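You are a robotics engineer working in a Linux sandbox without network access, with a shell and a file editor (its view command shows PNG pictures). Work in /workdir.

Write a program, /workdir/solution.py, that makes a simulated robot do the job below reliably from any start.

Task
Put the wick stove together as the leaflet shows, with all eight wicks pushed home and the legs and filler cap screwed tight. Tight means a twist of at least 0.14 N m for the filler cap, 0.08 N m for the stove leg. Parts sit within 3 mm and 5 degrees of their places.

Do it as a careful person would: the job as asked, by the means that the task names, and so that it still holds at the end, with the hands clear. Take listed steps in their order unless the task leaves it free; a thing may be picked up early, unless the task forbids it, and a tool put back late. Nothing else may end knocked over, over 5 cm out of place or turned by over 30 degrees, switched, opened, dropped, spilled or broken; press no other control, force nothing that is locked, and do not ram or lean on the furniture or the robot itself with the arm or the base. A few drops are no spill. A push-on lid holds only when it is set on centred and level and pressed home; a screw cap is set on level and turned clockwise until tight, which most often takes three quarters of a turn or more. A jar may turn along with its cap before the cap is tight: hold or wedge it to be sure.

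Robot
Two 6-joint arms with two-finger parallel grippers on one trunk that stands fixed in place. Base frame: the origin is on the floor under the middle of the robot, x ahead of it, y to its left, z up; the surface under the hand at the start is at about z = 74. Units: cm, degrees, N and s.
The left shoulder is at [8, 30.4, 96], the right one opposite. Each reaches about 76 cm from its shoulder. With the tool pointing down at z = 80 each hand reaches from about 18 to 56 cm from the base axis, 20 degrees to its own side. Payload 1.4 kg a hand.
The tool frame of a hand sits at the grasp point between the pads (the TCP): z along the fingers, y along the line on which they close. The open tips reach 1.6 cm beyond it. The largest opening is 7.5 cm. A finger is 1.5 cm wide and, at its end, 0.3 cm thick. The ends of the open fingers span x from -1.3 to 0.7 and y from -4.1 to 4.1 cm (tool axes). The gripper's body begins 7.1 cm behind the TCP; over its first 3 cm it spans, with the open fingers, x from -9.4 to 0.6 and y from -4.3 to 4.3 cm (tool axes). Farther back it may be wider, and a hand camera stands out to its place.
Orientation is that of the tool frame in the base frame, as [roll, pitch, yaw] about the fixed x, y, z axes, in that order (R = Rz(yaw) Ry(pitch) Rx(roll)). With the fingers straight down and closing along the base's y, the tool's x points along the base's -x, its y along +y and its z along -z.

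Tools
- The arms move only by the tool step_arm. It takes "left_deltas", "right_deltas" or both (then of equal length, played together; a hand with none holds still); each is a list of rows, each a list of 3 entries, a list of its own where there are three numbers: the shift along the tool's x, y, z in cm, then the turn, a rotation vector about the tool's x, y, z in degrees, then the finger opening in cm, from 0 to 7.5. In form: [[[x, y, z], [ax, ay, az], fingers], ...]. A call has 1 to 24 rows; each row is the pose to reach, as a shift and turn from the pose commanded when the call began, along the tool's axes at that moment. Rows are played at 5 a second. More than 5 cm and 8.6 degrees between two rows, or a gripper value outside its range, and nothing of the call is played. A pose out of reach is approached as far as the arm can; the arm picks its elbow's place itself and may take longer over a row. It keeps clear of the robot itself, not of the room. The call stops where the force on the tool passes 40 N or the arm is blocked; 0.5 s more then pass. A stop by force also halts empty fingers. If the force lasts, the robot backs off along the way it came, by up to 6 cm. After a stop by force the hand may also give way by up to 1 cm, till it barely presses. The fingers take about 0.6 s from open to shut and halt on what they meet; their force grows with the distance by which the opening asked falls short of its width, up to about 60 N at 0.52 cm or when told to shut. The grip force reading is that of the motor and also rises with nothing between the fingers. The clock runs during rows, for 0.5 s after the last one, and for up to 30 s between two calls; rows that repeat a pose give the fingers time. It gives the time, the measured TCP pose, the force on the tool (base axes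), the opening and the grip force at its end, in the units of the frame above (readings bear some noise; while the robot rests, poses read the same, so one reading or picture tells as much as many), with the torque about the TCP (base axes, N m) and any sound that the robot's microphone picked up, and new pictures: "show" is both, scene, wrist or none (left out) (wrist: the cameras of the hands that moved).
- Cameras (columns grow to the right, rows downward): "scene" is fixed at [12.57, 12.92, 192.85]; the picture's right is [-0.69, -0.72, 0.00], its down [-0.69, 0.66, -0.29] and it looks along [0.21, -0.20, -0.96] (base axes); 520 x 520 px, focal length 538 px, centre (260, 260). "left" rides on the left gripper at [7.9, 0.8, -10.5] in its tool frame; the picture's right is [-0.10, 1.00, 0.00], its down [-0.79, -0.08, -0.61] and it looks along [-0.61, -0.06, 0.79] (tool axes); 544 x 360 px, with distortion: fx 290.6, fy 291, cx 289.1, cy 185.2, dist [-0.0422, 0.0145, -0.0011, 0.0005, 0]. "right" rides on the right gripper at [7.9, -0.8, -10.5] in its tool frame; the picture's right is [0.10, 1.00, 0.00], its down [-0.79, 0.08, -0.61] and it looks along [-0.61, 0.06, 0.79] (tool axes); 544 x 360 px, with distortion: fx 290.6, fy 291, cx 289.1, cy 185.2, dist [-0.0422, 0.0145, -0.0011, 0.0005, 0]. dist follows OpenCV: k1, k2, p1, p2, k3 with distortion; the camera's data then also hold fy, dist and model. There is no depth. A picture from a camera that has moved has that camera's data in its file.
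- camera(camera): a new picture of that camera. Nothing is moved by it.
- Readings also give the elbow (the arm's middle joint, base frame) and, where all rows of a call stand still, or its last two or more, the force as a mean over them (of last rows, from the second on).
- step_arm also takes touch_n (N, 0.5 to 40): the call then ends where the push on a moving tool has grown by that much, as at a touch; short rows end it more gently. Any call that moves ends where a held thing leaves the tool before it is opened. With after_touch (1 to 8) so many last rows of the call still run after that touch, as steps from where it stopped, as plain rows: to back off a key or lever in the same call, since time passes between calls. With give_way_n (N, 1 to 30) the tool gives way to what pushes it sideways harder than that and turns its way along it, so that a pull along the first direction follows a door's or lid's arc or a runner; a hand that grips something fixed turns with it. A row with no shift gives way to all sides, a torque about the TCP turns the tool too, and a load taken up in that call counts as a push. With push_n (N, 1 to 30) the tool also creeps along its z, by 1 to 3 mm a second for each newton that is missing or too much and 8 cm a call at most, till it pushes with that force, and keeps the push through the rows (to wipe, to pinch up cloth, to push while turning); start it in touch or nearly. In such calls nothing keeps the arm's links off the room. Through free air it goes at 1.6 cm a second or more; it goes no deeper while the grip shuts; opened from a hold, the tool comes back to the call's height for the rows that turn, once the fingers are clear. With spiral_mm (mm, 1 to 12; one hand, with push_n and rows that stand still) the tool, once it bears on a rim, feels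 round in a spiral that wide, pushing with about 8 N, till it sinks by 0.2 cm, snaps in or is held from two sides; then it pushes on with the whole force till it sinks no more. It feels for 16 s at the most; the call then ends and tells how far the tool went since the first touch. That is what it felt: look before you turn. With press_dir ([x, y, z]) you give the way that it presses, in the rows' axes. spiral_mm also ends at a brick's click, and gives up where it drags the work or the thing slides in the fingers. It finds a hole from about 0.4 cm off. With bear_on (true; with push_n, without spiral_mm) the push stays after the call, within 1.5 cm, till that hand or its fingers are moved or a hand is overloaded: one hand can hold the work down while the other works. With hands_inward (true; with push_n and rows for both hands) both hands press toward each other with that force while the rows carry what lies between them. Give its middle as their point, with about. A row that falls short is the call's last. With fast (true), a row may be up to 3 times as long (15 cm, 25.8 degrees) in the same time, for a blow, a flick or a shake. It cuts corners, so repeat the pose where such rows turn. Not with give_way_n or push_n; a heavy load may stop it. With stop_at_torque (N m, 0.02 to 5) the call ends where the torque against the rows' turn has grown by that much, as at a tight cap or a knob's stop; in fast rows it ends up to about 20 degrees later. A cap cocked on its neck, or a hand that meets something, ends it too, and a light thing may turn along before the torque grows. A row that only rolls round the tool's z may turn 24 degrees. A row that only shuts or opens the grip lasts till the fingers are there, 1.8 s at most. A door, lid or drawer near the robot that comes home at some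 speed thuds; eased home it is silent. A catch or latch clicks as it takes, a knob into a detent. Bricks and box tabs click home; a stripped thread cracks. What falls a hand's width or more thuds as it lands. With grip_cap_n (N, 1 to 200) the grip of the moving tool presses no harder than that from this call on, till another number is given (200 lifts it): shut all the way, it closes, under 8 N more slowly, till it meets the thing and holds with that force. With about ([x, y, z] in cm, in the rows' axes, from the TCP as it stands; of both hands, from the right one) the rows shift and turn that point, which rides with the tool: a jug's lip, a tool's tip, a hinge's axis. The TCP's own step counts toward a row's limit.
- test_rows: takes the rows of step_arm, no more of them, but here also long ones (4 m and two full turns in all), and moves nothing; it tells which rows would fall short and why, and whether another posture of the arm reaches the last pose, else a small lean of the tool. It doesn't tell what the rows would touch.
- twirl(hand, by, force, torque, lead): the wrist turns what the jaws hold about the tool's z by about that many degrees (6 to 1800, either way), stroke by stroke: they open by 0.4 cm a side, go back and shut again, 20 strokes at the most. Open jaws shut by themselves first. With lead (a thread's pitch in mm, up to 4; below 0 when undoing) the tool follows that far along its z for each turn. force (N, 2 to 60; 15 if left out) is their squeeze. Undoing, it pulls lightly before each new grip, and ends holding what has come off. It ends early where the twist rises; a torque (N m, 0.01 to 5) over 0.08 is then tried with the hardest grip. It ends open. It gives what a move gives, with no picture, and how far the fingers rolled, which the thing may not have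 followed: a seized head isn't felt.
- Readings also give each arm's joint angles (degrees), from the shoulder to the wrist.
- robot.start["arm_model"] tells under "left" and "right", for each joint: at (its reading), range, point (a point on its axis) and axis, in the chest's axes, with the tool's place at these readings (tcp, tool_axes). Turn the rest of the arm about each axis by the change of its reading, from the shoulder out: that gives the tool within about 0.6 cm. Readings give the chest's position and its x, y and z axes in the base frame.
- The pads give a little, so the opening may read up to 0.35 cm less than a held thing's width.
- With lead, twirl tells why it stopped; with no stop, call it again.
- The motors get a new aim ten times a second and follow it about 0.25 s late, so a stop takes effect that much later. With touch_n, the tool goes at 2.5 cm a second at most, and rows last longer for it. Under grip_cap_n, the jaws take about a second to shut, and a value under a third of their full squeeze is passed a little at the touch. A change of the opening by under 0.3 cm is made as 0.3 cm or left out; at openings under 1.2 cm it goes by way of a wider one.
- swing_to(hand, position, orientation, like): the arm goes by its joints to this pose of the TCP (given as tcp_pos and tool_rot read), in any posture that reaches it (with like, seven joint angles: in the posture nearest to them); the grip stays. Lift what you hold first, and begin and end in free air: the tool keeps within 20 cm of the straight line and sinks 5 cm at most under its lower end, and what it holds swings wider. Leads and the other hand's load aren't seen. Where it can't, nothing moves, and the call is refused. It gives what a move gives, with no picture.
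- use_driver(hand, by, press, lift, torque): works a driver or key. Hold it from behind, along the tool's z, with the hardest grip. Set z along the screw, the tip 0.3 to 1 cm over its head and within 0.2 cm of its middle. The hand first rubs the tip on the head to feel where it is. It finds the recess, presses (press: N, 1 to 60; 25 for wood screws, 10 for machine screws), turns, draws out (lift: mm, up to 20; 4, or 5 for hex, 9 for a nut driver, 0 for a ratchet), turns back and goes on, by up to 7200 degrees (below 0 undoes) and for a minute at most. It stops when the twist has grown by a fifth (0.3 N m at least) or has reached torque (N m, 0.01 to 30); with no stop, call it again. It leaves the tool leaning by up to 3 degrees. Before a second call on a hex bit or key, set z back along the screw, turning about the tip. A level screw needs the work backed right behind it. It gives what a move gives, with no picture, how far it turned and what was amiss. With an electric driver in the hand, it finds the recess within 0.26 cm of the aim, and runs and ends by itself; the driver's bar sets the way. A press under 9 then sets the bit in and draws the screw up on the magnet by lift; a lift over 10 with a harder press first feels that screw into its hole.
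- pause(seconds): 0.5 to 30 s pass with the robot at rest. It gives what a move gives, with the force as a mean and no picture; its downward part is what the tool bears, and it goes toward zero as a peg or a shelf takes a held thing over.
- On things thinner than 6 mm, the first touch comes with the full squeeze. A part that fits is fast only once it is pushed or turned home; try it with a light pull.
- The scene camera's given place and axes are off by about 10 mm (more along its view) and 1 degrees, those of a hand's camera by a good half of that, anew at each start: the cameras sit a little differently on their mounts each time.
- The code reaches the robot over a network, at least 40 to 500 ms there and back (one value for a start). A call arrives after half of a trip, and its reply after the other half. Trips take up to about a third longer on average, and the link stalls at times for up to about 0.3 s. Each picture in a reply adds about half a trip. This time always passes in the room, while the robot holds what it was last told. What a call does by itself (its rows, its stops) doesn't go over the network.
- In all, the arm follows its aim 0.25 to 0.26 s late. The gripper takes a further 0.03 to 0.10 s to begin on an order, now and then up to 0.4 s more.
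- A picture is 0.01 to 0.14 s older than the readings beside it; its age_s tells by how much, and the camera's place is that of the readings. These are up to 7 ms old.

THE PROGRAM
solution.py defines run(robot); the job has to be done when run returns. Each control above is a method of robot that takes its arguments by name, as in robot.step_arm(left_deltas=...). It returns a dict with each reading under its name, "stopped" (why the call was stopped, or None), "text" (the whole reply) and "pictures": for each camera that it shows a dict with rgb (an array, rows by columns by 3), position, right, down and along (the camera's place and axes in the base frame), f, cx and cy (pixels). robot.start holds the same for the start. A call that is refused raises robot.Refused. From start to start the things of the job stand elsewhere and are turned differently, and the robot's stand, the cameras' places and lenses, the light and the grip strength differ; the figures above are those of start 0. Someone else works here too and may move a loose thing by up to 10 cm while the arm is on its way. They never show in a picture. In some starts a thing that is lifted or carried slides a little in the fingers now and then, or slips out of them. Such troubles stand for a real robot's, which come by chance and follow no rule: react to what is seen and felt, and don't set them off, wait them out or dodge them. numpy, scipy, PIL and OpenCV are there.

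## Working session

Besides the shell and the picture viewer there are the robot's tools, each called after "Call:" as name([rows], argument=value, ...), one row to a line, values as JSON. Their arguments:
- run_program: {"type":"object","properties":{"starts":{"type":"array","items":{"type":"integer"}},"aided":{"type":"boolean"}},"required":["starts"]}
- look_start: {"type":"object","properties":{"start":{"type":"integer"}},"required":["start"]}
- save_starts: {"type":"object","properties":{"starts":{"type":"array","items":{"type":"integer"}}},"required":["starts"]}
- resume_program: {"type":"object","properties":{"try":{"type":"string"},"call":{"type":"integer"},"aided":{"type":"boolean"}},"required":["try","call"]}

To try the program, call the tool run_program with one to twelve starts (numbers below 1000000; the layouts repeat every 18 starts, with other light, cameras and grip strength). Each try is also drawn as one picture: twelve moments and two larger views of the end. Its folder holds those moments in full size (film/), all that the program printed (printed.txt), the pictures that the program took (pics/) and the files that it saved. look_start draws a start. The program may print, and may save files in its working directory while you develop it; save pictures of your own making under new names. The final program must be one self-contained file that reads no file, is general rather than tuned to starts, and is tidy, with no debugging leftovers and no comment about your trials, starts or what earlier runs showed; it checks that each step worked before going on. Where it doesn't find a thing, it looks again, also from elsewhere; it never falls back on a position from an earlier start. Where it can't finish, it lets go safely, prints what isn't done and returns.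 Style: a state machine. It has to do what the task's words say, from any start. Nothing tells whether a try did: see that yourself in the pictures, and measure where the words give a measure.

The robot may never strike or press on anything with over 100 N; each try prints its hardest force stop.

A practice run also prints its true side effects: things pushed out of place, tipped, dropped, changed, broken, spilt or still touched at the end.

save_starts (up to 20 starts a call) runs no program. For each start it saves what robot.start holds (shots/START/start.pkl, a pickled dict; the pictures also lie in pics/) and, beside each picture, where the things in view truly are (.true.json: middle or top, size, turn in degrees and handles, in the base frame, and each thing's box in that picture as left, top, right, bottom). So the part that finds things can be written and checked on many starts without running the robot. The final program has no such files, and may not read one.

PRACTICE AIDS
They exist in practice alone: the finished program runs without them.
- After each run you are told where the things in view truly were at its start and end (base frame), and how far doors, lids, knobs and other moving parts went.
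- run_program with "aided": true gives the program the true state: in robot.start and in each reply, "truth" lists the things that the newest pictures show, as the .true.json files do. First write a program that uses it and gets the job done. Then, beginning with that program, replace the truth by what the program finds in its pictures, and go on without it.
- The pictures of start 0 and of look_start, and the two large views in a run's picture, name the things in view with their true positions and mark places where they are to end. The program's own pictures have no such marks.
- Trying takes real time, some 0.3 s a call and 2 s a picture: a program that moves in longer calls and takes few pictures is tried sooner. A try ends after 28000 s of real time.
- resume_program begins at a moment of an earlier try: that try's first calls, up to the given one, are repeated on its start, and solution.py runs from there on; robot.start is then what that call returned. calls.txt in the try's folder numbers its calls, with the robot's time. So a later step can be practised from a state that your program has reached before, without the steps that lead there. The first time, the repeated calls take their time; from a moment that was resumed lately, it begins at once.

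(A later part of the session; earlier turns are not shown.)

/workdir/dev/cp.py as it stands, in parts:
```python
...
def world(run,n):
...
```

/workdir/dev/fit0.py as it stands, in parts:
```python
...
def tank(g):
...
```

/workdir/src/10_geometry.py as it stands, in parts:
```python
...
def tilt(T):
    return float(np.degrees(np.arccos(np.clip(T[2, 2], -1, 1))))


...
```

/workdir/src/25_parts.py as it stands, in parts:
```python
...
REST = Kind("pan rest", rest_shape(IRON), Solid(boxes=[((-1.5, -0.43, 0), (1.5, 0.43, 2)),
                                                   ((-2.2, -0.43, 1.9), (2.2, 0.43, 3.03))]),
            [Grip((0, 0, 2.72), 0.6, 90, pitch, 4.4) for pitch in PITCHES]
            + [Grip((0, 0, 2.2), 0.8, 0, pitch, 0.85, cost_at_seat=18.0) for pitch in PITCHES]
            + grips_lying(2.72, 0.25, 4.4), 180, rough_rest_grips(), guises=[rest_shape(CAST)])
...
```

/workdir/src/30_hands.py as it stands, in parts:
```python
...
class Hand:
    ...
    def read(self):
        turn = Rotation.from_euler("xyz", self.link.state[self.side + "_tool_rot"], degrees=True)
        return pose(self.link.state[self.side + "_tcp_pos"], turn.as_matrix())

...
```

Call:
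run_program(starts=[1,2,3,5,6,7,9,10], aided=true)

```text
start 1: the program ran to its end; ended at 1477 s after 761 calls; force stops 0; side effects: none; picture: runs/037_start1/film.png
truly, at the start (base frame, cm): stove tank middle [47.5, 8.9, 79.0], turned -85.0 degrees; cotton wick middle [35.5, -8.7, 80.2], turned -90.0 degrees; cotton wick middle [35.5, -12.2, 80.2], turned -90.0 degrees; cotton wick middle [35.5, -15.7, 80.2], turned -90.0 degrees; cotton wick middle [35.5, -19.2, 80.2], turned -90.0 degrees; cotton wick middle [35.5, -22.7, 80.2], turned -90.0 degrees; cotton wick middle [35.5, -26.2, 80.2], turned -90.0 degrees; cotton wick middle [35.5, -29.7, 80.2], turned -90.0 degrees; cotton wick middle [35.5, -33.2, 80.2], turned -90.0 degrees; narrow pierced sleeve middle [44.5, -10.0, 78.5], turned -90.0 degrees; flame spreader middle [44.5, -19.0, 76.3], turned -90.0 degrees; wide pierced sleeve middle [55.4, -11.3, 79.9], turned 148.0 degrees; burner casing middle [62.9, -35.1, 80.9], turned -132.0 degrees; top ring middle [54.5, 35.5, 77.0], turned -90.0 degrees; pan rest middle [62.4, -0.6, 75.5], turned 69.0 degrees; pan rest middle [61.7, -21.4, 76.5], turned 19.0 degrees
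truly, at the end (base frame, cm): stove tank middle [47.5, 8.9, 79.0], turned -84.0 degrees; cotton wick middle [35.5, -8.7, 80.2], turned -90.0 degrees; cotton wick middle [35.5, -12.2, 80.2], turned -90.0 degrees; cotton wick middle [35.5, -15.7, 80.2], turned -90.0 degrees; cotton wick middle [35.5, -19.2, 80.2], turned -90.0 degrees; cotton wick middle [35.5, -22.7, 80.2], turned -90.0 degrees; cotton wick middle [35.5, -26.2, 80.2], turned -90.0 degrees; cotton wick middle [35.5, -29.7, 80.2], turned -90.0 degrees; cotton wick middle [35.5, -33.2, 80.2], turned -90.0 degrees; narrow pierced sleeve middle [47.5, 8.9, 84.9], turned -55.0 degrees; flame spreader middle [47.6, 8.9, 89.0], turned -42.0 degrees; wide pierced sleeve middle [47.6, 9.0, 85.3], turned 155.0 degrees; burner casing middle [47.4, 8.8, 85.7], turned -76.0 degrees; top ring middle [47.5, 8.9, 93.1], turned -85.0 degrees; pan rest middle [39.1, 8.2, 94.1], turned 5.0 degrees; pan rest middle [51.0, 16.5, 94.1], turned 64.0 degrees
carry: the narrow sleeve slipped out of the fingers
carry: the pan rest slipped out of the fingers
carry: the pan rest slipped out of the fingers
carry: the pan rest slipped out of the fingers
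The stove is put together.

start 2: the program ran to its end; ended at 1321 s after 643 calls; force stops 1, the hardest at 45 N; side effects: none; picture: runs/037_start2/film.png
truly, at the start (base frame, cm): stove tank middle [39.8, 8.9, 79.0], turned -99.0 degrees; cotton wick middle [30.1, -10.7, 80.2], turned -89.0 degrees; cotton wick middle [30.2, -14.2, 80.2], turned -89.0 degrees; cotton wick middle [30.2, -17.7, 80.2], turned -89.0 degrees; cotton wick middle [30.3, -21.1, 80.2], turned -89.0 degrees; cotton wick middle [30.4, -24.6, 80.2], turned -89.0 degrees; cotton wick middle [30.4, -28.1, 80.2], turned -89.0 degrees; cotton wick middle [30.5, -31.6, 80.2], turned -89.0 degrees; cotton wick middle [30.6, -35.1, 80.2], turned -89.0 degrees; narrow pierced sleeve middle [35.6, -12.2, 78.5], turned -62.0 degrees; flame spreader middle [39.3, -20.7, 76.3], turned -89.0 degrees; wide pierced sleeve middle [50.4, -15.0, 79.9], turned 100.0 degrees; burner casing middle [53.5, -29.4, 81.2], turned -89.0 degrees; top ring middle [49.5, 35.5, 77.0], turned -90.0 degrees; pan rest middle [26.5, -11.7, 75.5], turned -65.0 degrees; pan rest middle [62.9, -21.4, 74.4], turned -80.0 degrees
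truly, at the end (base frame, cm): stove tank middle [39.8, 8.7, 79.0], turned -98.0 degrees; cotton wick middle [26.1, -13.1, 80.2], turned -37.0 degrees; cotton wick middle [26.4, -16.5, 80.2], turned -93.0 degrees; cotton wick middle [27.1, -20.1, 80.2], turned -82.0 degrees; cotton wick middle [27.6, -23.5, 80.2], turned -82.0 degrees; cotton wick middle [28.1, -27.0, 80.2], turned -82.0 degrees; cotton wick middle [28.6, -30.5, 80.2], turned -82.0 degrees; cotton wick middle [29.1, -33.9, 80.2], turned -82.0 degrees; cotton wick middle [29.6, -37.4, 80.2], turned -82.0 degrees; narrow pierced sleeve middle [39.8, 8.7, 84.9], turned -25.0 degrees; flame spreader middle [39.8, 8.6, 89.0], turned -111.0 degrees; wide pierced sleeve middle [39.8, 8.8, 85.3], turned 154.0 degrees; burner casing middle [39.9, 8.8, 85.7], turned -32.0 degrees; top ring middle [39.8, 8.7, 93.1], turned -99.0 degrees; pan rest middle [16.3, -10.4, 5.0], turned 156.0 degrees; pan rest middle [62.9, -21.3, 74.4], turned -80.0 degrees
carry: the wide sleeve slipped out of the fingers
pick_up: the pan rest cannot be gripped that way
pick_up: the pan rest cannot be gripped that way
pick_up: the right arm was held up
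pick_up: the pan rest is not where it was
recover: no pan rest is to be found
pick_up: the pan rest cannot be gripped that way
pick_up: the fingers missed the pan rest
Not fitted: pan rest, pan rest

start 3: the program ran to its end; ended at 1220 s after 695 calls; force stops 0; side effects: none; picture: runs/037_start3/film.png
truly, at the start (base frame, cm): stove tank middle [48.8, 4.1, 79.0], turned -89.0 degrees; cotton wick middle [35.5, -13.8, 80.2], turned -90.0 degrees; cotton wick middle [35.5, -17.3, 80.2], turned -90.0 degrees; cotton wick middle [35.5, -20.8, 80.2], turned -90.0 degrees; cotton wick middle [35.5, -24.3, 80.2], turned -90.0 degrees; cotton wick middle [35.5, -27.8, 80.2], turned -90.0 degrees; cotton wick middle [35.5, -31.3, 80.2], turned -90.0 degrees; cotton wick middle [35.5, -34.8, 80.2], turned -90.0 degrees; cotton wick middle [35.5, -38.3, 80.2], turned -90.0 degrees; narrow pierced sleeve middle [44.1, -11.7, 78.5], turned -105.0 degrees; flame spreader middle [44.5, -24.0, 76.3], turned -90.0 degrees; wide pierced sleeve middle [58.0, -17.5, 79.9], turned -90.0 degrees; burner casing middle [56.7, -39.1, 81.2], turned -40.0 degrees; top ring middle [52.6, 29.7, 77.0], turned -92.0 degrees; pan rest middle [34.9, -42.7, 75.5], turned 148.0 degrees; pan rest middle [35.9, -6.9, 74.4], turned -129.0 degrees
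truly, at the end (base frame, cm): stove tank middle [48.7, 4.1, 79.0], turned -89.0 degrees; cotton wick middle [35.5, -13.8, 80.2], turned -90.0 degrees; cotton wick middle [35.5, -17.3, 80.2], turned -90.0 degrees; cotton wick middle [35.5, -20.8, 80.2], turned -90.0 degrees; cotton wick middle [35.5, -24.3, 80.2], turned -90.0 degrees; cotton wick middle [35.5, -27.8, 80.2], turned -90.0 degrees; cotton wick middle [35.5, -31.3, 80.2], turned -90.0 degrees; cotton wick middle [35.5, -34.8, 80.2], turned -90.0 degrees; cotton wick middle [35.5, -38.3, 80.2], turned -90.0 degrees; narrow pierced sleeve middle [48.6, 4.1, 84.9], turned -90.0 degrees; flame spreader middle [48.7, 4.1, 89.0], turned 3.0 degrees; wide pierced sleeve middle [48.7, 4.1, 85.3], turned -65.0 degrees; burner casing middle [48.8, 4.1, 85.7], turned 0.0 degrees; top ring middle [48.6, 4.0, 93.1], turned -88.0 degrees; pan rest middle [52.6, 11.5, 94.1], turned 62.0 degrees; pan rest middle [53.1, -3.1, 94.1], turned 121.0 degrees
pick_up: the flame spreader is not where it was
carry: the casing slipped out of the fingers
pick_up: the leg slipped out of the fingers
stop_over: the pan rest slipped out of the fingers
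The stove is put together.

start 5: the program ran to its end; ended at 2795 s after 1124 calls; force stops 1, the hardest at 51 N; side effects: none; picture: runs/037_start5/film.png
truly, at the start (base frame, cm): stove tank middle [40.9, 19.4, 79.0], turned -87.0 degrees; cotton wick middle [30.5, 1.3, 80.2], turned -90.0 degrees; cotton wick middle [30.5, -2.2, 80.2], turned -90.0 degrees; cotton wick middle [30.5, -5.7, 80.2], turned -90.0 degrees; cotton wick middle [30.5, -9.2, 80.2], turned -90.0 degrees; cotton wick middle [30.5, -12.7, 80.2], turned -90.0 degrees; cotton wick middle [30.5, -16.2, 80.2], turned -90.0 degrees; cotton wick middle [30.5, -19.7, 80.2], turned -90.0 degrees; cotton wick middle [30.5, -23.2, 80.2], turned -90.0 degrees; narrow pierced sleeve middle [37.1, 3.4, 78.5], turned -72.0 degrees; flame spreader middle [39.5, -9.0, 76.3], turned -90.0 degrees; wide pierced sleeve middle [50.7, -6.8, 79.9], turned -8.0 degrees; burner casing middle [57.5, -23.1, 81.1], turned 178.0 degrees; top ring middle [49.5, 45.5, 77.0], turned -90.0 degrees; pan rest middle [26.1, -7.7, 75.5], turned -30.0 degrees; pan rest middle [60.4, -10.5, 76.5], turned -29.0 degrees
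truly, at the end (base frame, cm): stove tank middle [40.9, 19.3, 79.0], turned -87.0 degrees; cotton wick middle [30.5, 1.3, 80.2], turned -90.0 degrees; cotton wick middle [30.5, -2.2, 80.2], turned -90.0 degrees; cotton wick middle [30.4, -5.8, 80.2], turned -89.0 degrees; cotton wick middle [30.4, -9.2, 80.2], turned -85.0 degrees; cotton wick middle [30.5, -12.7, 80.2], turned -90.0 degrees; cotton wick middle [30.4, -16.2, 80.2], turned -86.0 degrees; cotton wick middle [30.5, -19.7, 80.2], turned -90.0 degrees; cotton wick middle [30.5, -23.2, 80.2], turned -90.0 degrees; narrow pierced sleeve middle [40.9, 19.3, 84.9], turned -55.0 degrees; flame spreader middle [40.8, 19.3, 89.0], turned -27.0 degrees; wide pierced sleeve middle [41.0, 19.3, 85.3], turned 26.0 degrees; burner casing middle [40.9, 19.4, 85.7], turned -126.0 degrees; top ring middle [41.0, 19.3, 93.1], turned -87.0 degrees; pan rest middle [31.6, 42.4, 75.1], turned -121.0 degrees; pan rest middle [44.8, 26.7, 94.1], turned -117.0 degrees
carry: the wide sleeve slipped out of the fingers
pick_up: the leg slipped out of the fingers
carry: the pan rest slipped out of the fingers
pick_up: the pan rest cannot be gripped that way
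pick_up: the pan rest cannot be gripped that way
pick_up: the right arm was held up
carry: the pan rest slipped out of the fingers
pick_up: the fingers missed the pan rest
pick_up: the pan rest is not where it was
pick_up: the pan rest is not where it was
pick_up: the pan rest is not where it was
recover: no pan rest is to be found
carry: the pan rest slipped out of the fingers
pick_up: the pan rest cannot be gripped that way
pick_up: the pan rest cannot be gripped that way
pick_up: the pan rest cannot be gripped that way
The stove is put together.

start 6: the program ran to its end; ended at 1689 s after 762 calls; force stops 0; side effects: none; picture: runs/037_start6/film.png
truly, at the start (base frame, cm): stove tank middle [45.9, 8.7, 79.0], turned -82.0 degrees; cotton wick middle [35.5, -8.7, 80.2], turned -90.0 degrees; cotton wick middle [35.5, -12.2, 80.2], turned -90.0 degrees; cotton wick middle [35.5, -15.7, 80.2], turned -90.0 degrees; cotton wick middle [35.5, -19.2, 80.2], turned -90.0 degrees; cotton wick middle [35.5, -22.7, 80.2], turned -90.0 degrees; cotton wick middle [35.5, -26.2, 80.2], turned -90.0 degrees; cotton wick middle [35.5, -29.7, 80.2], turned -90.0 degrees; cotton wick middle [35.5, -33.2, 80.2], turned -90.0 degrees; narrow pierced sleeve middle [53.5, -7.5, 78.5], turned -177.0 degrees; flame spreader middle [44.5, -19.0, 76.3], turned -90.0 degrees; wide pierced sleeve middle [55.7, -18.1, 79.9], turned 9.0 degrees; burner casing middle [62.3, -35.2, 81.0], turned 36.0 degrees; top ring middle [53.0, 35.6, 77.0], turned -90.0 degrees; pan rest middle [49.3, -37.8, 75.5], turned 67.0 degrees; pan rest middle [31.7, -32.3, 75.5], turned -114.0 degrees
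truly, at the end (base frame, cm): stove tank middle [45.8, 8.7, 79.0], turned -81.0 degrees; cotton wick middle [35.5, -8.7, 80.2], turned -90.0 degrees; cotton wick middle [35.5, -12.2, 80.2], turned -90.0 degrees; cotton wick middle [35.5, -15.7, 80.2], turned -90.0 degrees; cotton wick middle [35.5, -19.2, 80.2], turned -90.0 degrees; cotton wick middle [35.5, -22.7, 80.2], turned -90.0 degrees; cotton wick middle [35.5, -26.2, 80.2], turned -90.0 degrees; cotton wick middle [35.5, -29.7, 80.2], turned -90.0 degrees; cotton wick middle [35.5, -33.2, 80.2], turned -90.0 degrees; narrow pierced sleeve middle [45.9, 8.6, 84.9], turned -168.0 degrees; flame spreader middle [45.9, 8.6, 89.0], turned -36.0 degrees; wide pierced sleeve middle [45.9, 8.6, 85.3], turned 33.0 degrees; burner casing middle [45.9, 8.7, 85.7], turned 148.0 degrees; top ring middle [45.8, 8.7, 93.1], turned -80.0 degrees; pan rest middle [51.2, 2.3, 94.1], turned 130.0 degrees; pan rest middle [37.6, 7.3, 94.1], turned -170.0 degrees
carry: the casing slipped out of the fingers
carry: the pan rest slipped out of the fingers
carry: the pan rest slipped out of the fingers
carry: the pan rest slipped out of the fingers
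The stove is put together.

start 7: the program ran to its end; ended at 1838 s after 777 calls; force stops 0; side effects: stove leg a on the floor; picture: runs/037_start7/film.png
truly, at the start (base frame, cm): stove tank middle [49.2, 9.1, 79.0], turned -83.0 degrees; cotton wick middle [35.5, -8.8, 80.2], turned -90.0 degrees; cotton wick middle [35.5, -12.3, 80.2], turned -90.0 degrees; cotton wick middle [35.5, -15.8, 80.2], turned -90.0 degrees; cotton wick middle [35.5, -19.3, 80.2], turned -90.0 degrees; cotton wick middle [35.5, -22.8, 80.2], turned -90.0 degrees; cotton wick middle [35.5, -26.3, 80.2], turned -90.0 degrees; cotton wick middle [35.5, -29.8, 80.2], turned -90.0 degrees; cotton wick middle [35.5, -33.3, 80.2], turned -90.0 degrees; narrow pierced sleeve middle [47.2, -7.4, 78.5], turned 8.0 degrees; flame spreader middle [44.5, -19.0, 76.3], turned -90.0 degrees; wide pierced sleeve middle [58.7, -18.8, 79.9], turned -167.0 degrees; burner casing middle [59.1, -32.7, 81.2], turned 177.0 degrees; top ring middle [53.6, 35.8, 77.0], turned -88.0 degrees; pan rest middle [45.8, -37.9, 75.5], turned -81.0 degrees; pan rest middle [37.3, -39.1, 75.5], turned -173.0 degrees
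truly, at the end (base frame, cm): stove tank middle [49.3, 9.3, 79.0], turned -82.0 degrees; cotton wick middle [35.5, -8.8, 80.2], turned -90.0 degrees; cotton wick middle [35.5, -12.3, 80.2], turned -90.0 degrees; cotton wick middle [35.5, -15.8, 80.2], turned -90.0 degrees; cotton wick middle [35.5, -19.3, 80.2], turned -90.0 degrees; cotton wick middle [35.5, -22.8, 80.2], turned -90.0 degrees; cotton wick middle [35.5, -26.3, 80.2], turned -90.0 degrees; cotton wick middle [35.5, -29.8, 80.2], turned -90.0 degrees; cotton wick middle [35.5, -33.3, 80.2], turned -90.0 degrees; flame spreader middle [49.2, 9.2, 89.0], turned -38.0 degrees; wide pierced sleeve middle [49.2, 9.3, 85.3], turned -127.0 degrees; burner casing middle [49.3, 9.4, 85.7], turned -127.0 degrees; top ring middle [53.8, 36.2, 77.0], turned -88.0 degrees; pan rest middle [45.8, -37.9, 75.5], turned -81.0 degrees; pan rest middle [37.3, -39.1, 75.5], turned -173.0 degrees; pan rest middle [37.5, -3.4, 74.4], turned 5.0 degrees
carry: the narrow sleeve slipped out of the fingers
insert: the narrow sleeve does not go in
carry: the leg slipped out of the fingers
carry: the leg slipped out of the fingers
pick_up: the leg is not where it was
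pick_up: the leg cannot be gripped that way
pick_up: the leg cannot be gripped that way
pick_up: the leg cannot be gripped that way
pick_up: the fingers missed the leg
pick_up: the fingers missed the leg
pick_up: the fingers missed the leg
Not fitted: leg, top ring, pan rest, pan rest, pan rest

start 9: the program ran to its end; ended at 12981 s after 4650 calls; force stops 1, the hardest at 40 N; side effects: none; picture: runs/037_start9/film.png
truly, at the start (base frame, cm): stove tank middle [47.7, -2.9, 79.0], turned -88.0 degrees; cotton wick middle [35.5, -18.8, 80.2], turned -90.0 degrees; cotton wick middle [35.5, -22.3, 80.2], turned -90.0 degrees; cotton wick middle [35.5, -25.8, 80.2], turned -90.0 degrees; cotton wick middle [35.5, -29.3, 80.2], turned -90.0 degrees; cotton wick middle [35.5, -32.8, 80.2], turned -90.0 degrees; cotton wick middle [35.5, -36.3, 80.2], turned -90.0 degrees; cotton wick middle [35.5, -39.8, 80.2], turned -90.0 degrees; cotton wick middle [35.5, -43.3, 80.2], turned -90.0 degrees; narrow pierced sleeve middle [44.5, -20.0, 78.5], turned -90.0 degrees; flame spreader middle [44.5, -29.0, 76.3], turned -90.0 degrees; wide pierced sleeve middle [53.7, -24.3, 79.9], turned 178.0 degrees; burner casing middle [63.3, -39.5, 81.2], turned 131.0 degrees; top ring middle [53.2, 27.5, 77.0], turned -88.0 degrees; pan rest middle [46.1, -48.8, 75.5], turned -89.0 degrees; pan rest middle [29.9, -37.5, 75.5], turned 96.0 degrees
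truly, at the end (base frame, cm): stove tank middle [47.7, -2.9, 79.0], turned -88.0 degrees; cotton wick middle [35.5, -18.7, 80.2], turned -90.0 degrees; cotton wick middle [35.5, -22.2, 80.2], turned -90.0 degrees; cotton wick middle [35.5, -25.7, 80.2], turned -90.0 degrees; cotton wick middle [35.5, -29.2, 80.2], turned -90.0 degrees; cotton wick middle [35.5, -32.7, 80.2], turned -90.0 degrees; cotton wick middle [35.5, -36.2, 80.2], turned -90.0 degrees; cotton wick middle [35.5, -39.7, 80.2], turned -90.0 degrees; cotton wick middle [35.5, -43.2, 80.2], turned -90.0 degrees; narrow pierced sleeve middle [47.7, -2.9, 84.9], turned -69.0 degrees; flame spreader middle [47.8, -2.9, 89.0], turned -132.0 degrees; wide pierced sleeve middle [47.7, -3.0, 85.3], turned -151.0 degrees; burner casing middle [47.8, -2.9, 85.7], turned 178.0 degrees; top ring middle [47.7, -3.0, 93.1], turned -89.0 degrees; pan rest middle [36.3, 21.2, 75.4], turned 73.0 degrees; pan rest middle [29.9, -37.5, 75.5], turned 96.0 degrees
carry: the flame spreader slipped out of the fingers
carry: the pan rest slipped out of the fingers
stop_over: the pan rest slipped out of the fingers
pick_up: the pan rest slipped out of the fingers
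pick_up: the pan rest slipped out of the fingers
stop_over: the pan rest slipped out of the fingers
pick_up: the pan rest slipped out of the fingers
pick_up: the pan rest slipped out of the fingers
pick_up: the pan rest slipped out of the fingers
pick_up: the fingers missed the pan rest
Not fitted: pan rest, pan rest

start 10: the program ran to its end; ended at 1628 s after 764 calls; force stops 2, the hardest at 40 N; side effects: stove leg c on the floor; picture: runs/037_start10/film.png
truly, at the start (base frame, cm): stove tank middle [39.8, 8.5, 79.0], turned -95.0 degrees; cotton wick middle [25.5, -8.8, 80.2], turned -90.0 degrees; cotton wick middle [25.5, -12.3, 80.2], turned -90.0 degrees; cotton wick middle [25.5, -15.8, 80.2], turned -90.0 degrees; cotton wick middle [25.5, -19.3, 80.2], turned -90.0 degrees; cotton wick middle [25.5, -22.8, 80.2], turned -90.0 degrees; cotton wick middle [25.5, -26.3, 80.2], turned -90.0 degrees; cotton wick middle [25.5, -29.8, 80.2], turned -90.0 degrees; cotton wick middle [25.5, -33.3, 80.2], turned -90.0 degrees; narrow pierced sleeve middle [30.2, -11.5, 78.5], turned -171.0 degrees; flame spreader middle [34.5, -19.0, 76.3], turned -90.0 degrees; wide pierced sleeve middle [51.1, -15.8, 79.9], turned 77.0 degrees; burner casing middle [37.0, -32.2, 81.2], turned -77.0 degrees; top ring middle [43.7, 36.4, 77.0], turned -92.0 degrees; pan rest middle [24.4, -1.3, 75.5], turned 5.0 degrees; pan rest middle [20.3, -31.3, 75.5], turned 71.0 degrees
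truly, at the end (base frame, cm): stove tank middle [36.0, 7.2, 79.0], turned -97.0 degrees; cotton wick middle [25.5, -8.7, 80.2], turned -90.0 degrees; cotton wick middle [25.5, -12.2, 80.2], turned -90.0 degrees; cotton wick middle [25.5, -15.7, 80.2], turned -90.0 degrees; cotton wick middle [25.5, -19.2, 80.2], turned -90.0 degrees; cotton wick middle [25.5, -22.7, 80.2], turned -90.0 degrees; cotton wick middle [25.5, -26.2, 80.2], turned -90.0 degrees; cotton wick middle [25.5, -29.7, 80.2], turned -90.0 degrees; cotton wick middle [25.5, -33.2, 80.2], turned -90.0 degrees; narrow pierced sleeve middle [36.0, 7.2, 84.9], turned -179.0 degrees; flame spreader middle [36.0, 7.2, 89.0], turned -54.0 degrees; wide pierced sleeve middle [36.0, 7.3, 85.3], turned 83.0 degrees; burner casing middle [36.1, 7.3, 85.7], turned -23.0 degrees; top ring middle [44.0, 35.4, 77.0], turned -94.0 degrees; pan rest middle [24.4, -1.3, 75.5], turned 5.0 degrees; pan rest middle [20.3, -31.3, 75.5], turned 71.0 degrees
carry: the leg slipped out of the fingers
carry: the leg slipped out of the fingers
pick_up: the leg cannot be gripped that way
pick_up: the leg cannot be gripped that way
pick_up: the leg cannot be gripped that way
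pick_up: the leg cannot be gripped that way
fasten: the fingers lost the leg
pick_up: the leg is not where it was
pick_up: the leg cannot be gripped that way
pick_up: the fingers missed the leg
pick_up: the left arm was held up
pick_up: the leg cannot be gripped that way
pick_up: the leg cannot be gripped that way
pick_up: the leg cannot be gripped that way
Not fitted: leg, top ring, pan rest, pan rest, pan rest
```

```bash
cd /workdir; ONLY=1 dev/sum.sh 037 2 5 7 9 10 3 | cut -c1-1000
```

```text
=== 2
#501 82s pan(44,-38) r10 via  [ 45.91 -14.16 75. ] pan(46,-14) l40e p I[0.04 -0.08 0.46] T-14.54,-29.34,-18.77,0
end t 1321 pan(26,-12) r5s-20 via  [ 45.91 -23.2 75. ] !pan rest cannot be gripped that way@874 pan(26,-11) l50 via  [ 45.91 -23.2 75. ] V !pan rest cannot be gripped that way@908 pan(22,-13) r10e via  [ 45.91 -14.2 75. ] V V !right arm was held up@968 pan(22,-13) l10e via  [32.41 38.3 75. ] V V !pan rest is not where it was@1016 !no pan rest is to be found@1239 pan(63,-23) r30L via  [ 45.74 -19.43 75.43] !pan rest cannot be gripped that way@1275 pan(61,-22) r45L via  [ 43.98 -17.25 75.43] !fingers missed pan rest@1311 real 2370 s
=== 5
#339 220s leg(33,43) l10 !leg slipped out of fingers@508 leg(33,43) l10 p 1194d
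#627 225s pan(61,-11) r40 via  [47.58 -2.83 75. ] pan(48,-3) l20e pan(49,-3) l15eL via  [34.95 48.43 75.43] pan(35,48) l-40eL p I[0.1 -0.06 0.21] T0.08,-0.1,-0.17,0
#837 724s pan(27,-8) r30es12 via  [47.58 -3.13 75. ] V !pan rest cannot be gripped that way@1310 pan(26,-8) l10 via  [34.08 46.37 75. ] !pan rest cannot be gripped that way@1358 pan(26,-9) r10s-30 via  [47.58 -3.13 75. ] !right arm was held up@1421 pan(26,-8) r15s10 via  [47.58 -3.13 75. ] V V pan(48,-3) l20e pan(49,-1) l15eL via  [34.94 48.12 75.43] pan(35,48) l-40eL !fingers missed pan rest@1660 pan(34,45) l30e V !pan rest is not where it was@1732 pan(34,45) l20e V !pan rest is not where it was@1999 !SKIPPED@1999
#1121 784s pan(34,45) l10e V !pan rest is not where it was@2015 !no pan rest is to be found@2384 pan(26,-18) l40e via  [47.58 -3.13 75. ] pan(48,-3) l20e pan(47,-4) l15eL via  [35.32 50.23 75.43] pan(35,50) l45eL !pan rest cannot be gripped that way@2579 pan(34,50) l-25L via  [34.35 50.86 75.43] pan(34,51) l45eL !pan rest cannot be gripped that way@2622 pan(35,49) l15eL via  [35.57 49.1 75.43] pan(36,49) l45eL !pan rest cannot be gripped that way@2654 pan(34,49) l10Ls-10 via  [37.51 -2.05 75.43] pan(38,-2) r-30eL p I[0.11 -0.05 1.96] T12.69,7.19,-0.17,0
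end t 2795 real 3850 s
=== 7
#316 584s narrow(47,-8) l30 narrow(45,-9) l30 pppppppppppppp !narrow sleeve does not go in@626 pp I[0.09 -0.01 0.77] T0.11,0.09,-0.1,0
#644 250s leg(36,45) l20 leg(42,36) l15L via  [34.44 12.68 74. ] leg(34,13) l20 p 1083d
end t 1838 leg(42,35) l15L via  [34.44 12.55 74. ] V !leg is not where it was@1354 leg(41,23) l10L via  [38.19 40.51 75.8 ] !leg cannot be gripped that way@1452 leg(43,21) l10L via  [38.18 40.55 75.8 ] !leg cannot be gripped that way@1503 leg(57,21) l50Ls-25 via  [34.44 12.62 74. ] V V V !leg cannot be gripped that way@1558 leg(41,24) l10L via  [38.18 40.58 75.8 ] V !fingers missed leg@1606 leg(34,22) l15L via  [38.18 40.58 75.8 ] !fingers missed leg@1717 leg(43,23) l30L via  [38.18 40.58 75.8 ] !fingers missed leg@1831 real 2991 s
=== 9
#652 324s pan(47,-49) r40 via  [37.3 21.25 75. ] pan(37,21) l30e pan(40,-47) r0 via  [ 52.3 -22.25 75. ] pan(52,-22) r40 via  [37.3 24.25 75. ] !pan rest slipped out of fingers@1031 pan(53,-23) r40 via  [37.3 24.25 75. ] pan(37,24) l30e p I[0.07 -0.05 1.08] T-13.58,10.75,-18.86,90
end t 12981 pan(36,15) l10L via  [39.78 26.02 75.43] pan(40,26) l10L via  [38.76 20.77 75.43] pan(39,21) l10eL via  [38.76 20.77 75.43] pan(39,21) l10eL via  [38.76 20.77 75.43] pan(39,21) l10eL via  [38.76 20.77 75.43] pan(39,21) l10L via  [38.76 20.77 75.43] pan(39,21) l10eL via  [38.76 20.77 75.43] pan(39,21) l10eL via  [38.76 20.77 75.43] pan(39,21) l10eL via  [38.76 20.77 75.43] pan(39,21) l10L via  [38.76 20.77 75.43] pan(39,21) l10eL via  [38.76 20.77 75.43] pan(39,21) l10eL via  [38.76 20.77 75.43] pan(39,21) l10eL via  [38.76 20.77 75.43] pan(39,21) l10eL via  [38.76 20.77 75.43] pan(39,21) l10eL via  [38.76 20.77 75.43] pan(39,21) l10eL via  [38.76 20.77 75.43] pan(39,21) l10eL via  [38.76 20.77 75.43] pan(39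,21) l10eL via  [38.76 20.77 75.43] pan(39,21) l10L via  [38.76 20.77 75.43] pan(39,21) l10eL via  [38.76 20.77 75.43] pan(39,21) l10eL via  [38.76 20.77 75.43] pan(39,21) l10eL via  [
=== 10
#662 657s leg(27,35) l10 leg(32,46) l0L via  [25.15 3.14 74.8 ] !leg cannot be gripped that way@651 leg(19,39) l-30L via  [ 40.26 -12.37 75. ] !leg cannot be gripped that way@686 leg(32,46) l-10L via  [22.23 3.82 74.8 ] V leg(22,4) l-20L !leg cannot be gripped that way@770 leg(28,17) r15L via  [ 40.26 -12.11 75. ] !leg cannot be gripped that way@821 leg(22,5) l-10L p !fingers lost leg@945 751d
end t 1627 leg(32,47) l5L via  [25.37 26.17 75.8 ] V !leg is not where it was@1236 leg(44,48) l30L via  [25.26 16.39 74. ] V V V !leg cannot be gripped that way@1346 leg(34,38) l-5L via  [ 40.26 -12.11 75. ] !fingers missed leg@1392 leg(45,46) l5Ls25 via  [25.37 26.17 75.8 ] V V !left arm was held up@1507 leg(45,47) l50L via  [25.26 16.39 74. ] V !leg cannot be gripped that way@1547 leg(34,38) l-10L via  [ 40.26 -12.11 75. ] V !leg cannot be gripped that way@1587 leg(49,42) l35L via  [25.26 16.39 74. ] V !leg cannot be gripped that way@1623 real 2827 s
=== 3
#139 77s flame(44,-25) r30 V !flame spreader is not where it was@162 flame(50,-28) r30 p I[0.06 -0.09 0.65] T-0.1,0.,-0.25,0
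#500 174s leg(36,40) l10 !leg slipped out of fingers@709 leg(36,40) l10 p 1087d T0.06,0.,-0.12,0
#615 153s pan(67,-30) r40 via  [37.37 22.52 75. ] V !pan rest slipped out of fingers@948 pan(34,-44) r40e via  [37.37 22.19 75. ] pan(37,22) l30e p I[0.01 -0.07 0.5 ] T0.05,-0.13,-0.17,0
#693 93s pan(58,-11) r30L via  [ 42.45 -17.19 75.43] pan(42,-17) r-40eL p I[0.07 -0.05 0.6 ] T12.44,7.33,-0.17,0
end t 1220 real 1979 s
```

```bash
cd /workdir; ls runs/037_start9/cp | tr '\n' ' '; cat dev/cp.py; grep -n "PLAN\|TROUBLE\|== check" runs/037_start9/log.txt | sed -n '22,60p' | cut -c1-150; grep -c PLAN runs/037_start9/log.txt;  grep  "PLAN\|TROUBLE\|== check" runs/037_start9/log.txt | tail -12
```

```text
151.pkl 1690.pkl 194.pkl 1944.pkl 230.pkl 2523.pkl 2604.pkl 341.pkl 413.pkl 4223.pkl 4623.pkl 4646.pkl 476.pkl 502.pkl 56.pkl 577.pkl 652.pkl 93.pkl # world(run, n): the Assembly at a checkpoint, with a fake link whose readings follow the aims
exec(open('/workdir/dev/refit.py').read())
class FL:
    def __init__(s): s.state={}
def put(hand,T,opening=None):
    st=hand.link.state; st[hand.side+'_tcp_pos']=T[:3,3].tolist(); st[hand.side+'_tool_rot']=Rotation.from_matrix(T[:3,:3]).as_euler('xyz',degrees=True).tolist(); hand.aim=T
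    st[hand.side+'_opening']=(hand.held_width if hand.load else hand.asked) if opening is None else opening; st[hand.side+'_force']=[0,0,0]
def world(run,n):
    link=FL(); SH=shapes()
    class U(pickle.Unpickler):
        def persistent_load(self,p):
            if p[0]=='kind': return [k for k in globals().values() if isinstance(k,Kind) and k.name==p[1]][0]
            if p[0]=='shape': return SH[p[1]]
            return link if p[0]=='link' else globals()[p[1]]
    if n<0: n=sorted(int(f[:-4]) for f in os.listdir(rundir(run)+'/cp'))[-n-1]
    w=U(open(f'{rundir(run)}/cp/{n}.pkl','rb')).load()
    for h in w.hands: put(h,h.aim)
    return w
1013:   PLAN pan rest [ 52.3  -22.25  75.  ] 8s right 40 0.85 21.7 [37.3  24.25 75.  ]
1047:!! TROUBLE the pan rest slipped out of the fingers
1095:   PLAN pan rest [ 53.1  -23.03  74.59] 9s right 40 0.85 21.9 [37.3  24.25 75.  ]
1115:   PLAN pan rest [37.3  24.25 75.  ] 0s left 30e 4.4 3.0 
1201:== checkpoint 652 9 done real 1748s cpu 237s
1203:   PLAN pan rest [36.03 14.9  75.27] 30s left 10L 3.03 47.2 [39.78 26.02 75.43]
1256:   PLAN pan rest [39.78 26.02 75.43] 34s left 10L 3.0 44.3 [38.76 20.77 75.43]
1273:   PLAN pan rest [38.76 20.77 75.43] 34s left 10eL 4.4 43.8 [38.76 20.77 75.43]
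1290:   PLAN pan rest [38.76 20.77 75.43] 34s left 10eL 4.4 43.8 [38.76 20.77 75.43]
1310:   PLAN pan rest [38.76 20.77 75.43] 43s left 10eL 4.4 43.8 [38.76 20.77 75.43]
1331:   PLAN pan rest [38.76 20.77 75.43] 47s left 10L 3.0 43.8 [38.76 20.77 75.43]
1348:   PLAN pan rest [38.76 20.77 75.43] 38s left 10eL 4.4 43.8 [38.76 20.77 75.43]
1365:   PLAN pan rest [38.76 20.77 75.43] 63s left 10eL 4.4 43.8 [38.76 20.77 75.43]
1383:   PLAN pan rest [38.76 20.77 75.43] 52s left 10eL 4.4 43.8 [38.76 20.77 75.43]
1403:   PLAN pan rest [38.76 20.77 75.43] 30s left 10L 3.0 43.8 [38.76 20.77 75.43]
1422:   PLAN pan rest [38.76 20.77 75.43] 41s left 10eL 4.4 43.8 [38.76 20.77 75.43]
1443:   PLAN pan rest [38.76 20.77 75.43] 45s left 10eL 4.4 43.8 [38.76 20.77 75.43]
1464:   PLAN pan rest [38.76 20.77 75.43] 40s left 10eL 4.4 43.8 [38.76 20.77 75.43]
1486:   PLAN pan rest [38.76 20.77 75.43] 43s left 10eL 4.4 43.8 [38.76 20.77 75.43]
1508:   PLAN pan rest [38.76 20.77 75.43] 42s left 10eL 4.4 43.8 [38.76 20.77 75.43]
1525:   PLAN pan rest [38.76 20.77 75.43] 31s left 10eL 4.4 43.8 [38.76 20.77 75.43]
1544:   PLAN pan rest [38.76 20.77 75.43] 25s left 10eL 4.4 43.8 [38.76 20.77 75.43]
1563:   PLAN pan rest [38.76 20.77 75.43] 27s left 10eL 4.4 43.8 [38.76 20.77 75.43]
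1580:   PLAN pan rest [38.76 20.77 75.43] 23s left 10L 3.0 43.8 [38.76 20.77 75.43]
1600:   PLAN pan rest [38.76 20.77 75.43] 24s left 10eL 4.4 43.8 [38.76 20.77 75.43]
1617:   PLAN pan rest [38.76 20.77 75.43] 23s left 10eL 4.4 43.8 [38.76 20.77 75.43]
1634:   PLAN pan rest [38.76 20.77 75.43] 23s left 10eL 4.4 43.8 [38.76 20.77 75.43]
1653:   PLAN pan rest [38.76 20.77 75.43] 25s left 10L 3.0 43.8 [38.76 20.77 75.43]
1673:   PLAN pan rest [38.76 20.77 75.43] 24s left 10L 3.0 43.8 [38.76 20.77 75.43]
1690:   PLAN pan rest [38.76 20.77 75.43] 27s left 10L 3.0 43.8 [38.76 20.77 75.43]
1707:   PLAN pan rest [38.76 20.77 75.43] 26s left 10L 3.0 43.8 [38.76 20.77 75.43]
1724:   PLAN pan rest [38.76 20.77 75.43] 24s left 10eL 4.4 43.8 [38.76 20.77 75.43]
1746:   PLAN pan rest [38.76 20.77 75.43] 23s left 10eL 4.4 43.8 [38.76 20.77 75.43]
1768:   PLAN pan rest [38.76 20.77 75.43] 23s left 10eL 4.4 43.8 [38.76 20.77 75.43]
1788:   PLAN pan rest [38.76 20.77 75.43] 22s left 10eL 4.4 43.8 [38.76 20.77 75.43]
1805:   PLAN pan rest [38.76 20.77 75.43] 22s left 10eL 4.4 43.8 [38.76 20.77 75.43]
1824:   PLAN pan rest [38.76 20.77 75.43] 21s left 10eL 4.4 43.8 [38.76 20.77 75.43]
1842:   PLAN pan rest [38.76 20.77 75.43] 21s left 10eL 4.4 43.8 [38.76 20.77 75.43]
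1859:   PLAN pan rest [38.76 20.77 75.43] 22s left 10eL 4.4 43.8 [38.76 20.77 75.43]
301
   PLAN pan rest [38.76 20.77 75.43] 24s left 10eL 4.4 43.8 [38.76 20.77 75.43]
   PLAN pan rest [38.76 20.77 75.43] 25s left 10eL 4.4 43.8 [38.76 20.77 75.43]
   PLAN pan rest [38.76 20.77 75.43] 25s left 10eL 4.4 43.8 [38.76 20.77 75.43]
   PLAN pan rest [38.76 20.77 75.43] 24s left 10eL 4.4 43.8 [38.76 20.77 75.43]
   PLAN pan rest [38.76 20.77 75.43] 23s left 10eL 4.4 43.8 [38.76 20.77 75.43]
   PLAN pan rest [38.76 20.77 75.43] 24s left 10eL 4.4 43.8 [38.76 20.77 75.43]
   PLAN pan rest [38.76 20.77 75.43] 23s left 10eL 4.4 43.8 [38.76 20.77 75.43]
   PLAN pan rest [38.76 20.77 75.43] 23s left 10eL 4.4 43.8 [38.76 20.77 75.43]
   PLAN pan rest [38.76 20.77 75.43] 24s left 10eL 4.4 43.8 [38.76 20.77 75.43]
!! TROUBLE the pan rest slipped out of the fingers
   PLAN pan rest [37.44 21.44 75.35] 21s left 10eL 4.4 43.8 [38.76 20.77 75.43]
!! TROUBLE the fingers missed the pan rest
```

```bash
cd /workdir && sed -n 1273,1310p runs/037_start9/log.txt | cut -c1-170; cat > /tmp/t.py <<'E'
exec(open('/workdir/dev/cp.py').read())
w=world('37_9',1690)
for t in w.things:
    if t.kind is REST: print(t.middle,round(tilt(t.T)),t.fitted,t.lost)
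print(w.job.start,w.job.goal,w.tank.place,w.seat.T[:3,3],len(w.failures))
E
cd dev; python3 /tmp/t.py
```

```text
   PLAN pan rest [38.76 20.77 75.43] 34s left 10eL 4.4 43.8 [38.76 20.77 75.43]
-- pick_up pan rest 
#683 t1282 l 2x 1.8cm 1d > 36.15,21.07,79.64 F 3,-1,-2 Mz 0.04 o 5.42  
   fit524 pan rest [684] a=0.73 n=44 d=-0.02,0.17,-0.07 r=-0.0,0.0,-0.4
   fit525 pan rest1 [684] a=0.97 n=62 d=-0.02,0.18,-0.05 r=-0.0,-0.0,-0.2
#685 t1284 l 5x 3.1cm 0d > 36.28,21.07,76.67 F 0,0,2 Mz 0.0 o 5.42  
#686 t1286 l 1x 0.0cm 0d > 36.27,21.05,76.65 F -0,1,3 Mz -0.01 o 4.3  
#687 t1287 l 4x 3.1cm 0d > 36.26,21.07,79.52 F 0,0,-2 Mz -0.02 o 4.3  
-- stop_over pan rest 
#688 t1288 l 2x 0.6cm 1d > 36.30,20.84,79.15 F 1,0,-1 Mz -0.09 o 4.3  
   fit526 pan rest [689] a=0.98 n=50 d=0.17,-0.14,-0.16 r=0.4,0.4,-1.9
#690 t1290 l 2x 0.5cm 1d > 35.97,21.00,78.58 F 4,-1,-2 Mz 0.0 o 4.3  
#691 t1292 l 6x 2.3cm 0d touch_=16 > 36.02,21.04,76.68 F 3,-0,3 Mz -0.04 o 4.3 STOP stopped in row 6 (left hand): the force on the tool changed by as much as was asked; t
#692 t1292 l 1x 0.4cm 0d > 35.95,21.15,76.83 F 5,-2,-3 Mz -0.04 o 4.3  
#693 t1294 l 1x 0.0cm 0d > 35.91,21.23,76.84 F 1,-1,-2 Mz 0.04 o 5.39  
#694 t1295 l 3x 3.5cm 0d > 35.87,21.04,80.41 F -1,0,-3 Mz 0.0 o 5.39  
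-- fetch pan rest 
   PLAN pan rest [38.76 20.77 75.43] 34s left 10eL 4.4 43.8 [38.76 20.77 75.43]
-- pick_up pan rest 
#695 t1318 l 2x 0.6cm 2d > 36.12,20.93,80.01 F -2,1,1 Mz 0.03 o 5.39  
#696 t1320 l 6x 0.0cm 0d > 36.21,20.98,79.93 F -1,0,-1 Mz 0.02 o 5.39  
   fit527 pan rest [697] a=0.68 n=44 d=-0.45,0.17,-0.10 r=-0.1,0.0,-0.1
   fit528 pan rest1 [697] a=1.00 n=62 d=-0.46,0.18,-0.05 r=0.0,-0.0,-0.4
#698 t1322 l 5x 3.1cm 0d > 35.83,21.24,76.99 F -1,-0,2 Mz 0.02 o 5.39  
#699 t1324 l 6x 0.0cm 0d > 35.77,21.29,76.92 F 1,-2,-0 Mz 0.05 o 5.39  
#700 t1326 l 6x 0.4cm 0d > 35.83,21.11,76.64 F -1,0,8 Mz -0.03 o 5.39  
#701 t1328 l 1x 0.0cm 0d > 35.85,21.03,76.64 F 1,2,8 Mz 0.01 o 4.3  
#702 t1329 l 4x 3.1cm 1d > 35.73,21.08,79.36 F 0,1,-3 Mz -0.02 o 4.3  
-- stop_over pan rest 
#703 t1330 l 2x 0.7cm 3d > 36.10,20.92,78.97 F -3,1,0 Mz 0.0 o 4.3  
   fit529 pan rest [704] a=0.90 n=50 d=0.20,-0.06,-0.15 r=0.4,0.7,-0.3
#705 t1332 l 2x 0.5cm 1d > 35.92,20.93,78.48 F 2,-0,-2 Mz 0.04 o 4.3  
#706 t1333 l 6x 2.3cm 0d touch_=16 > 36.01,20.85,76.62 F -2,0,10 Mz 0.02 o 4.3  
#707 t1334 l 1x 0.3cm 0d > 36.03,20.82,76.67 F 3,1,4 Mz -0.01 o 4.3  
#708 t1335 l 1x 0.0cm 0d > 36.01,20.81,76.68 F 2,-1,4 Mz -0.02 o 5.39  
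#709 t1337 l 3x 3.5cm 0d > 35.84,20.72,80.01 F 1,-0,-2 Mz 0.03 o 5.39  
-- fetch pan rest 
   PLAN pan rest [38.76 20.77 75.43] 43s left 10eL 4.4 43.8 [38.76 20.77 75.43]
[ 30.38 -37.36  75.51] 0 False False
[37.06 21.12 78.37] 90 False True
[51.69  5.1  94.27] 0 True False
[[-0.3   0.   -0.95 38.76]
 [-0.95 -0.    0.3  20.77]
 [-0.    1.    0.   75.43]
 [ 0.    0.    0.    1.  ]] [[-0.27  0.   -0.96 38.76]
 [-0.96 -0.    0.27 20.77]
 [ 0.    1.    0.   75.43]
 [ 0.    0.    0.    1.  ]] [47.73 -2.32 74.  ] [ 4.21 -7.28 18.75] 0
```

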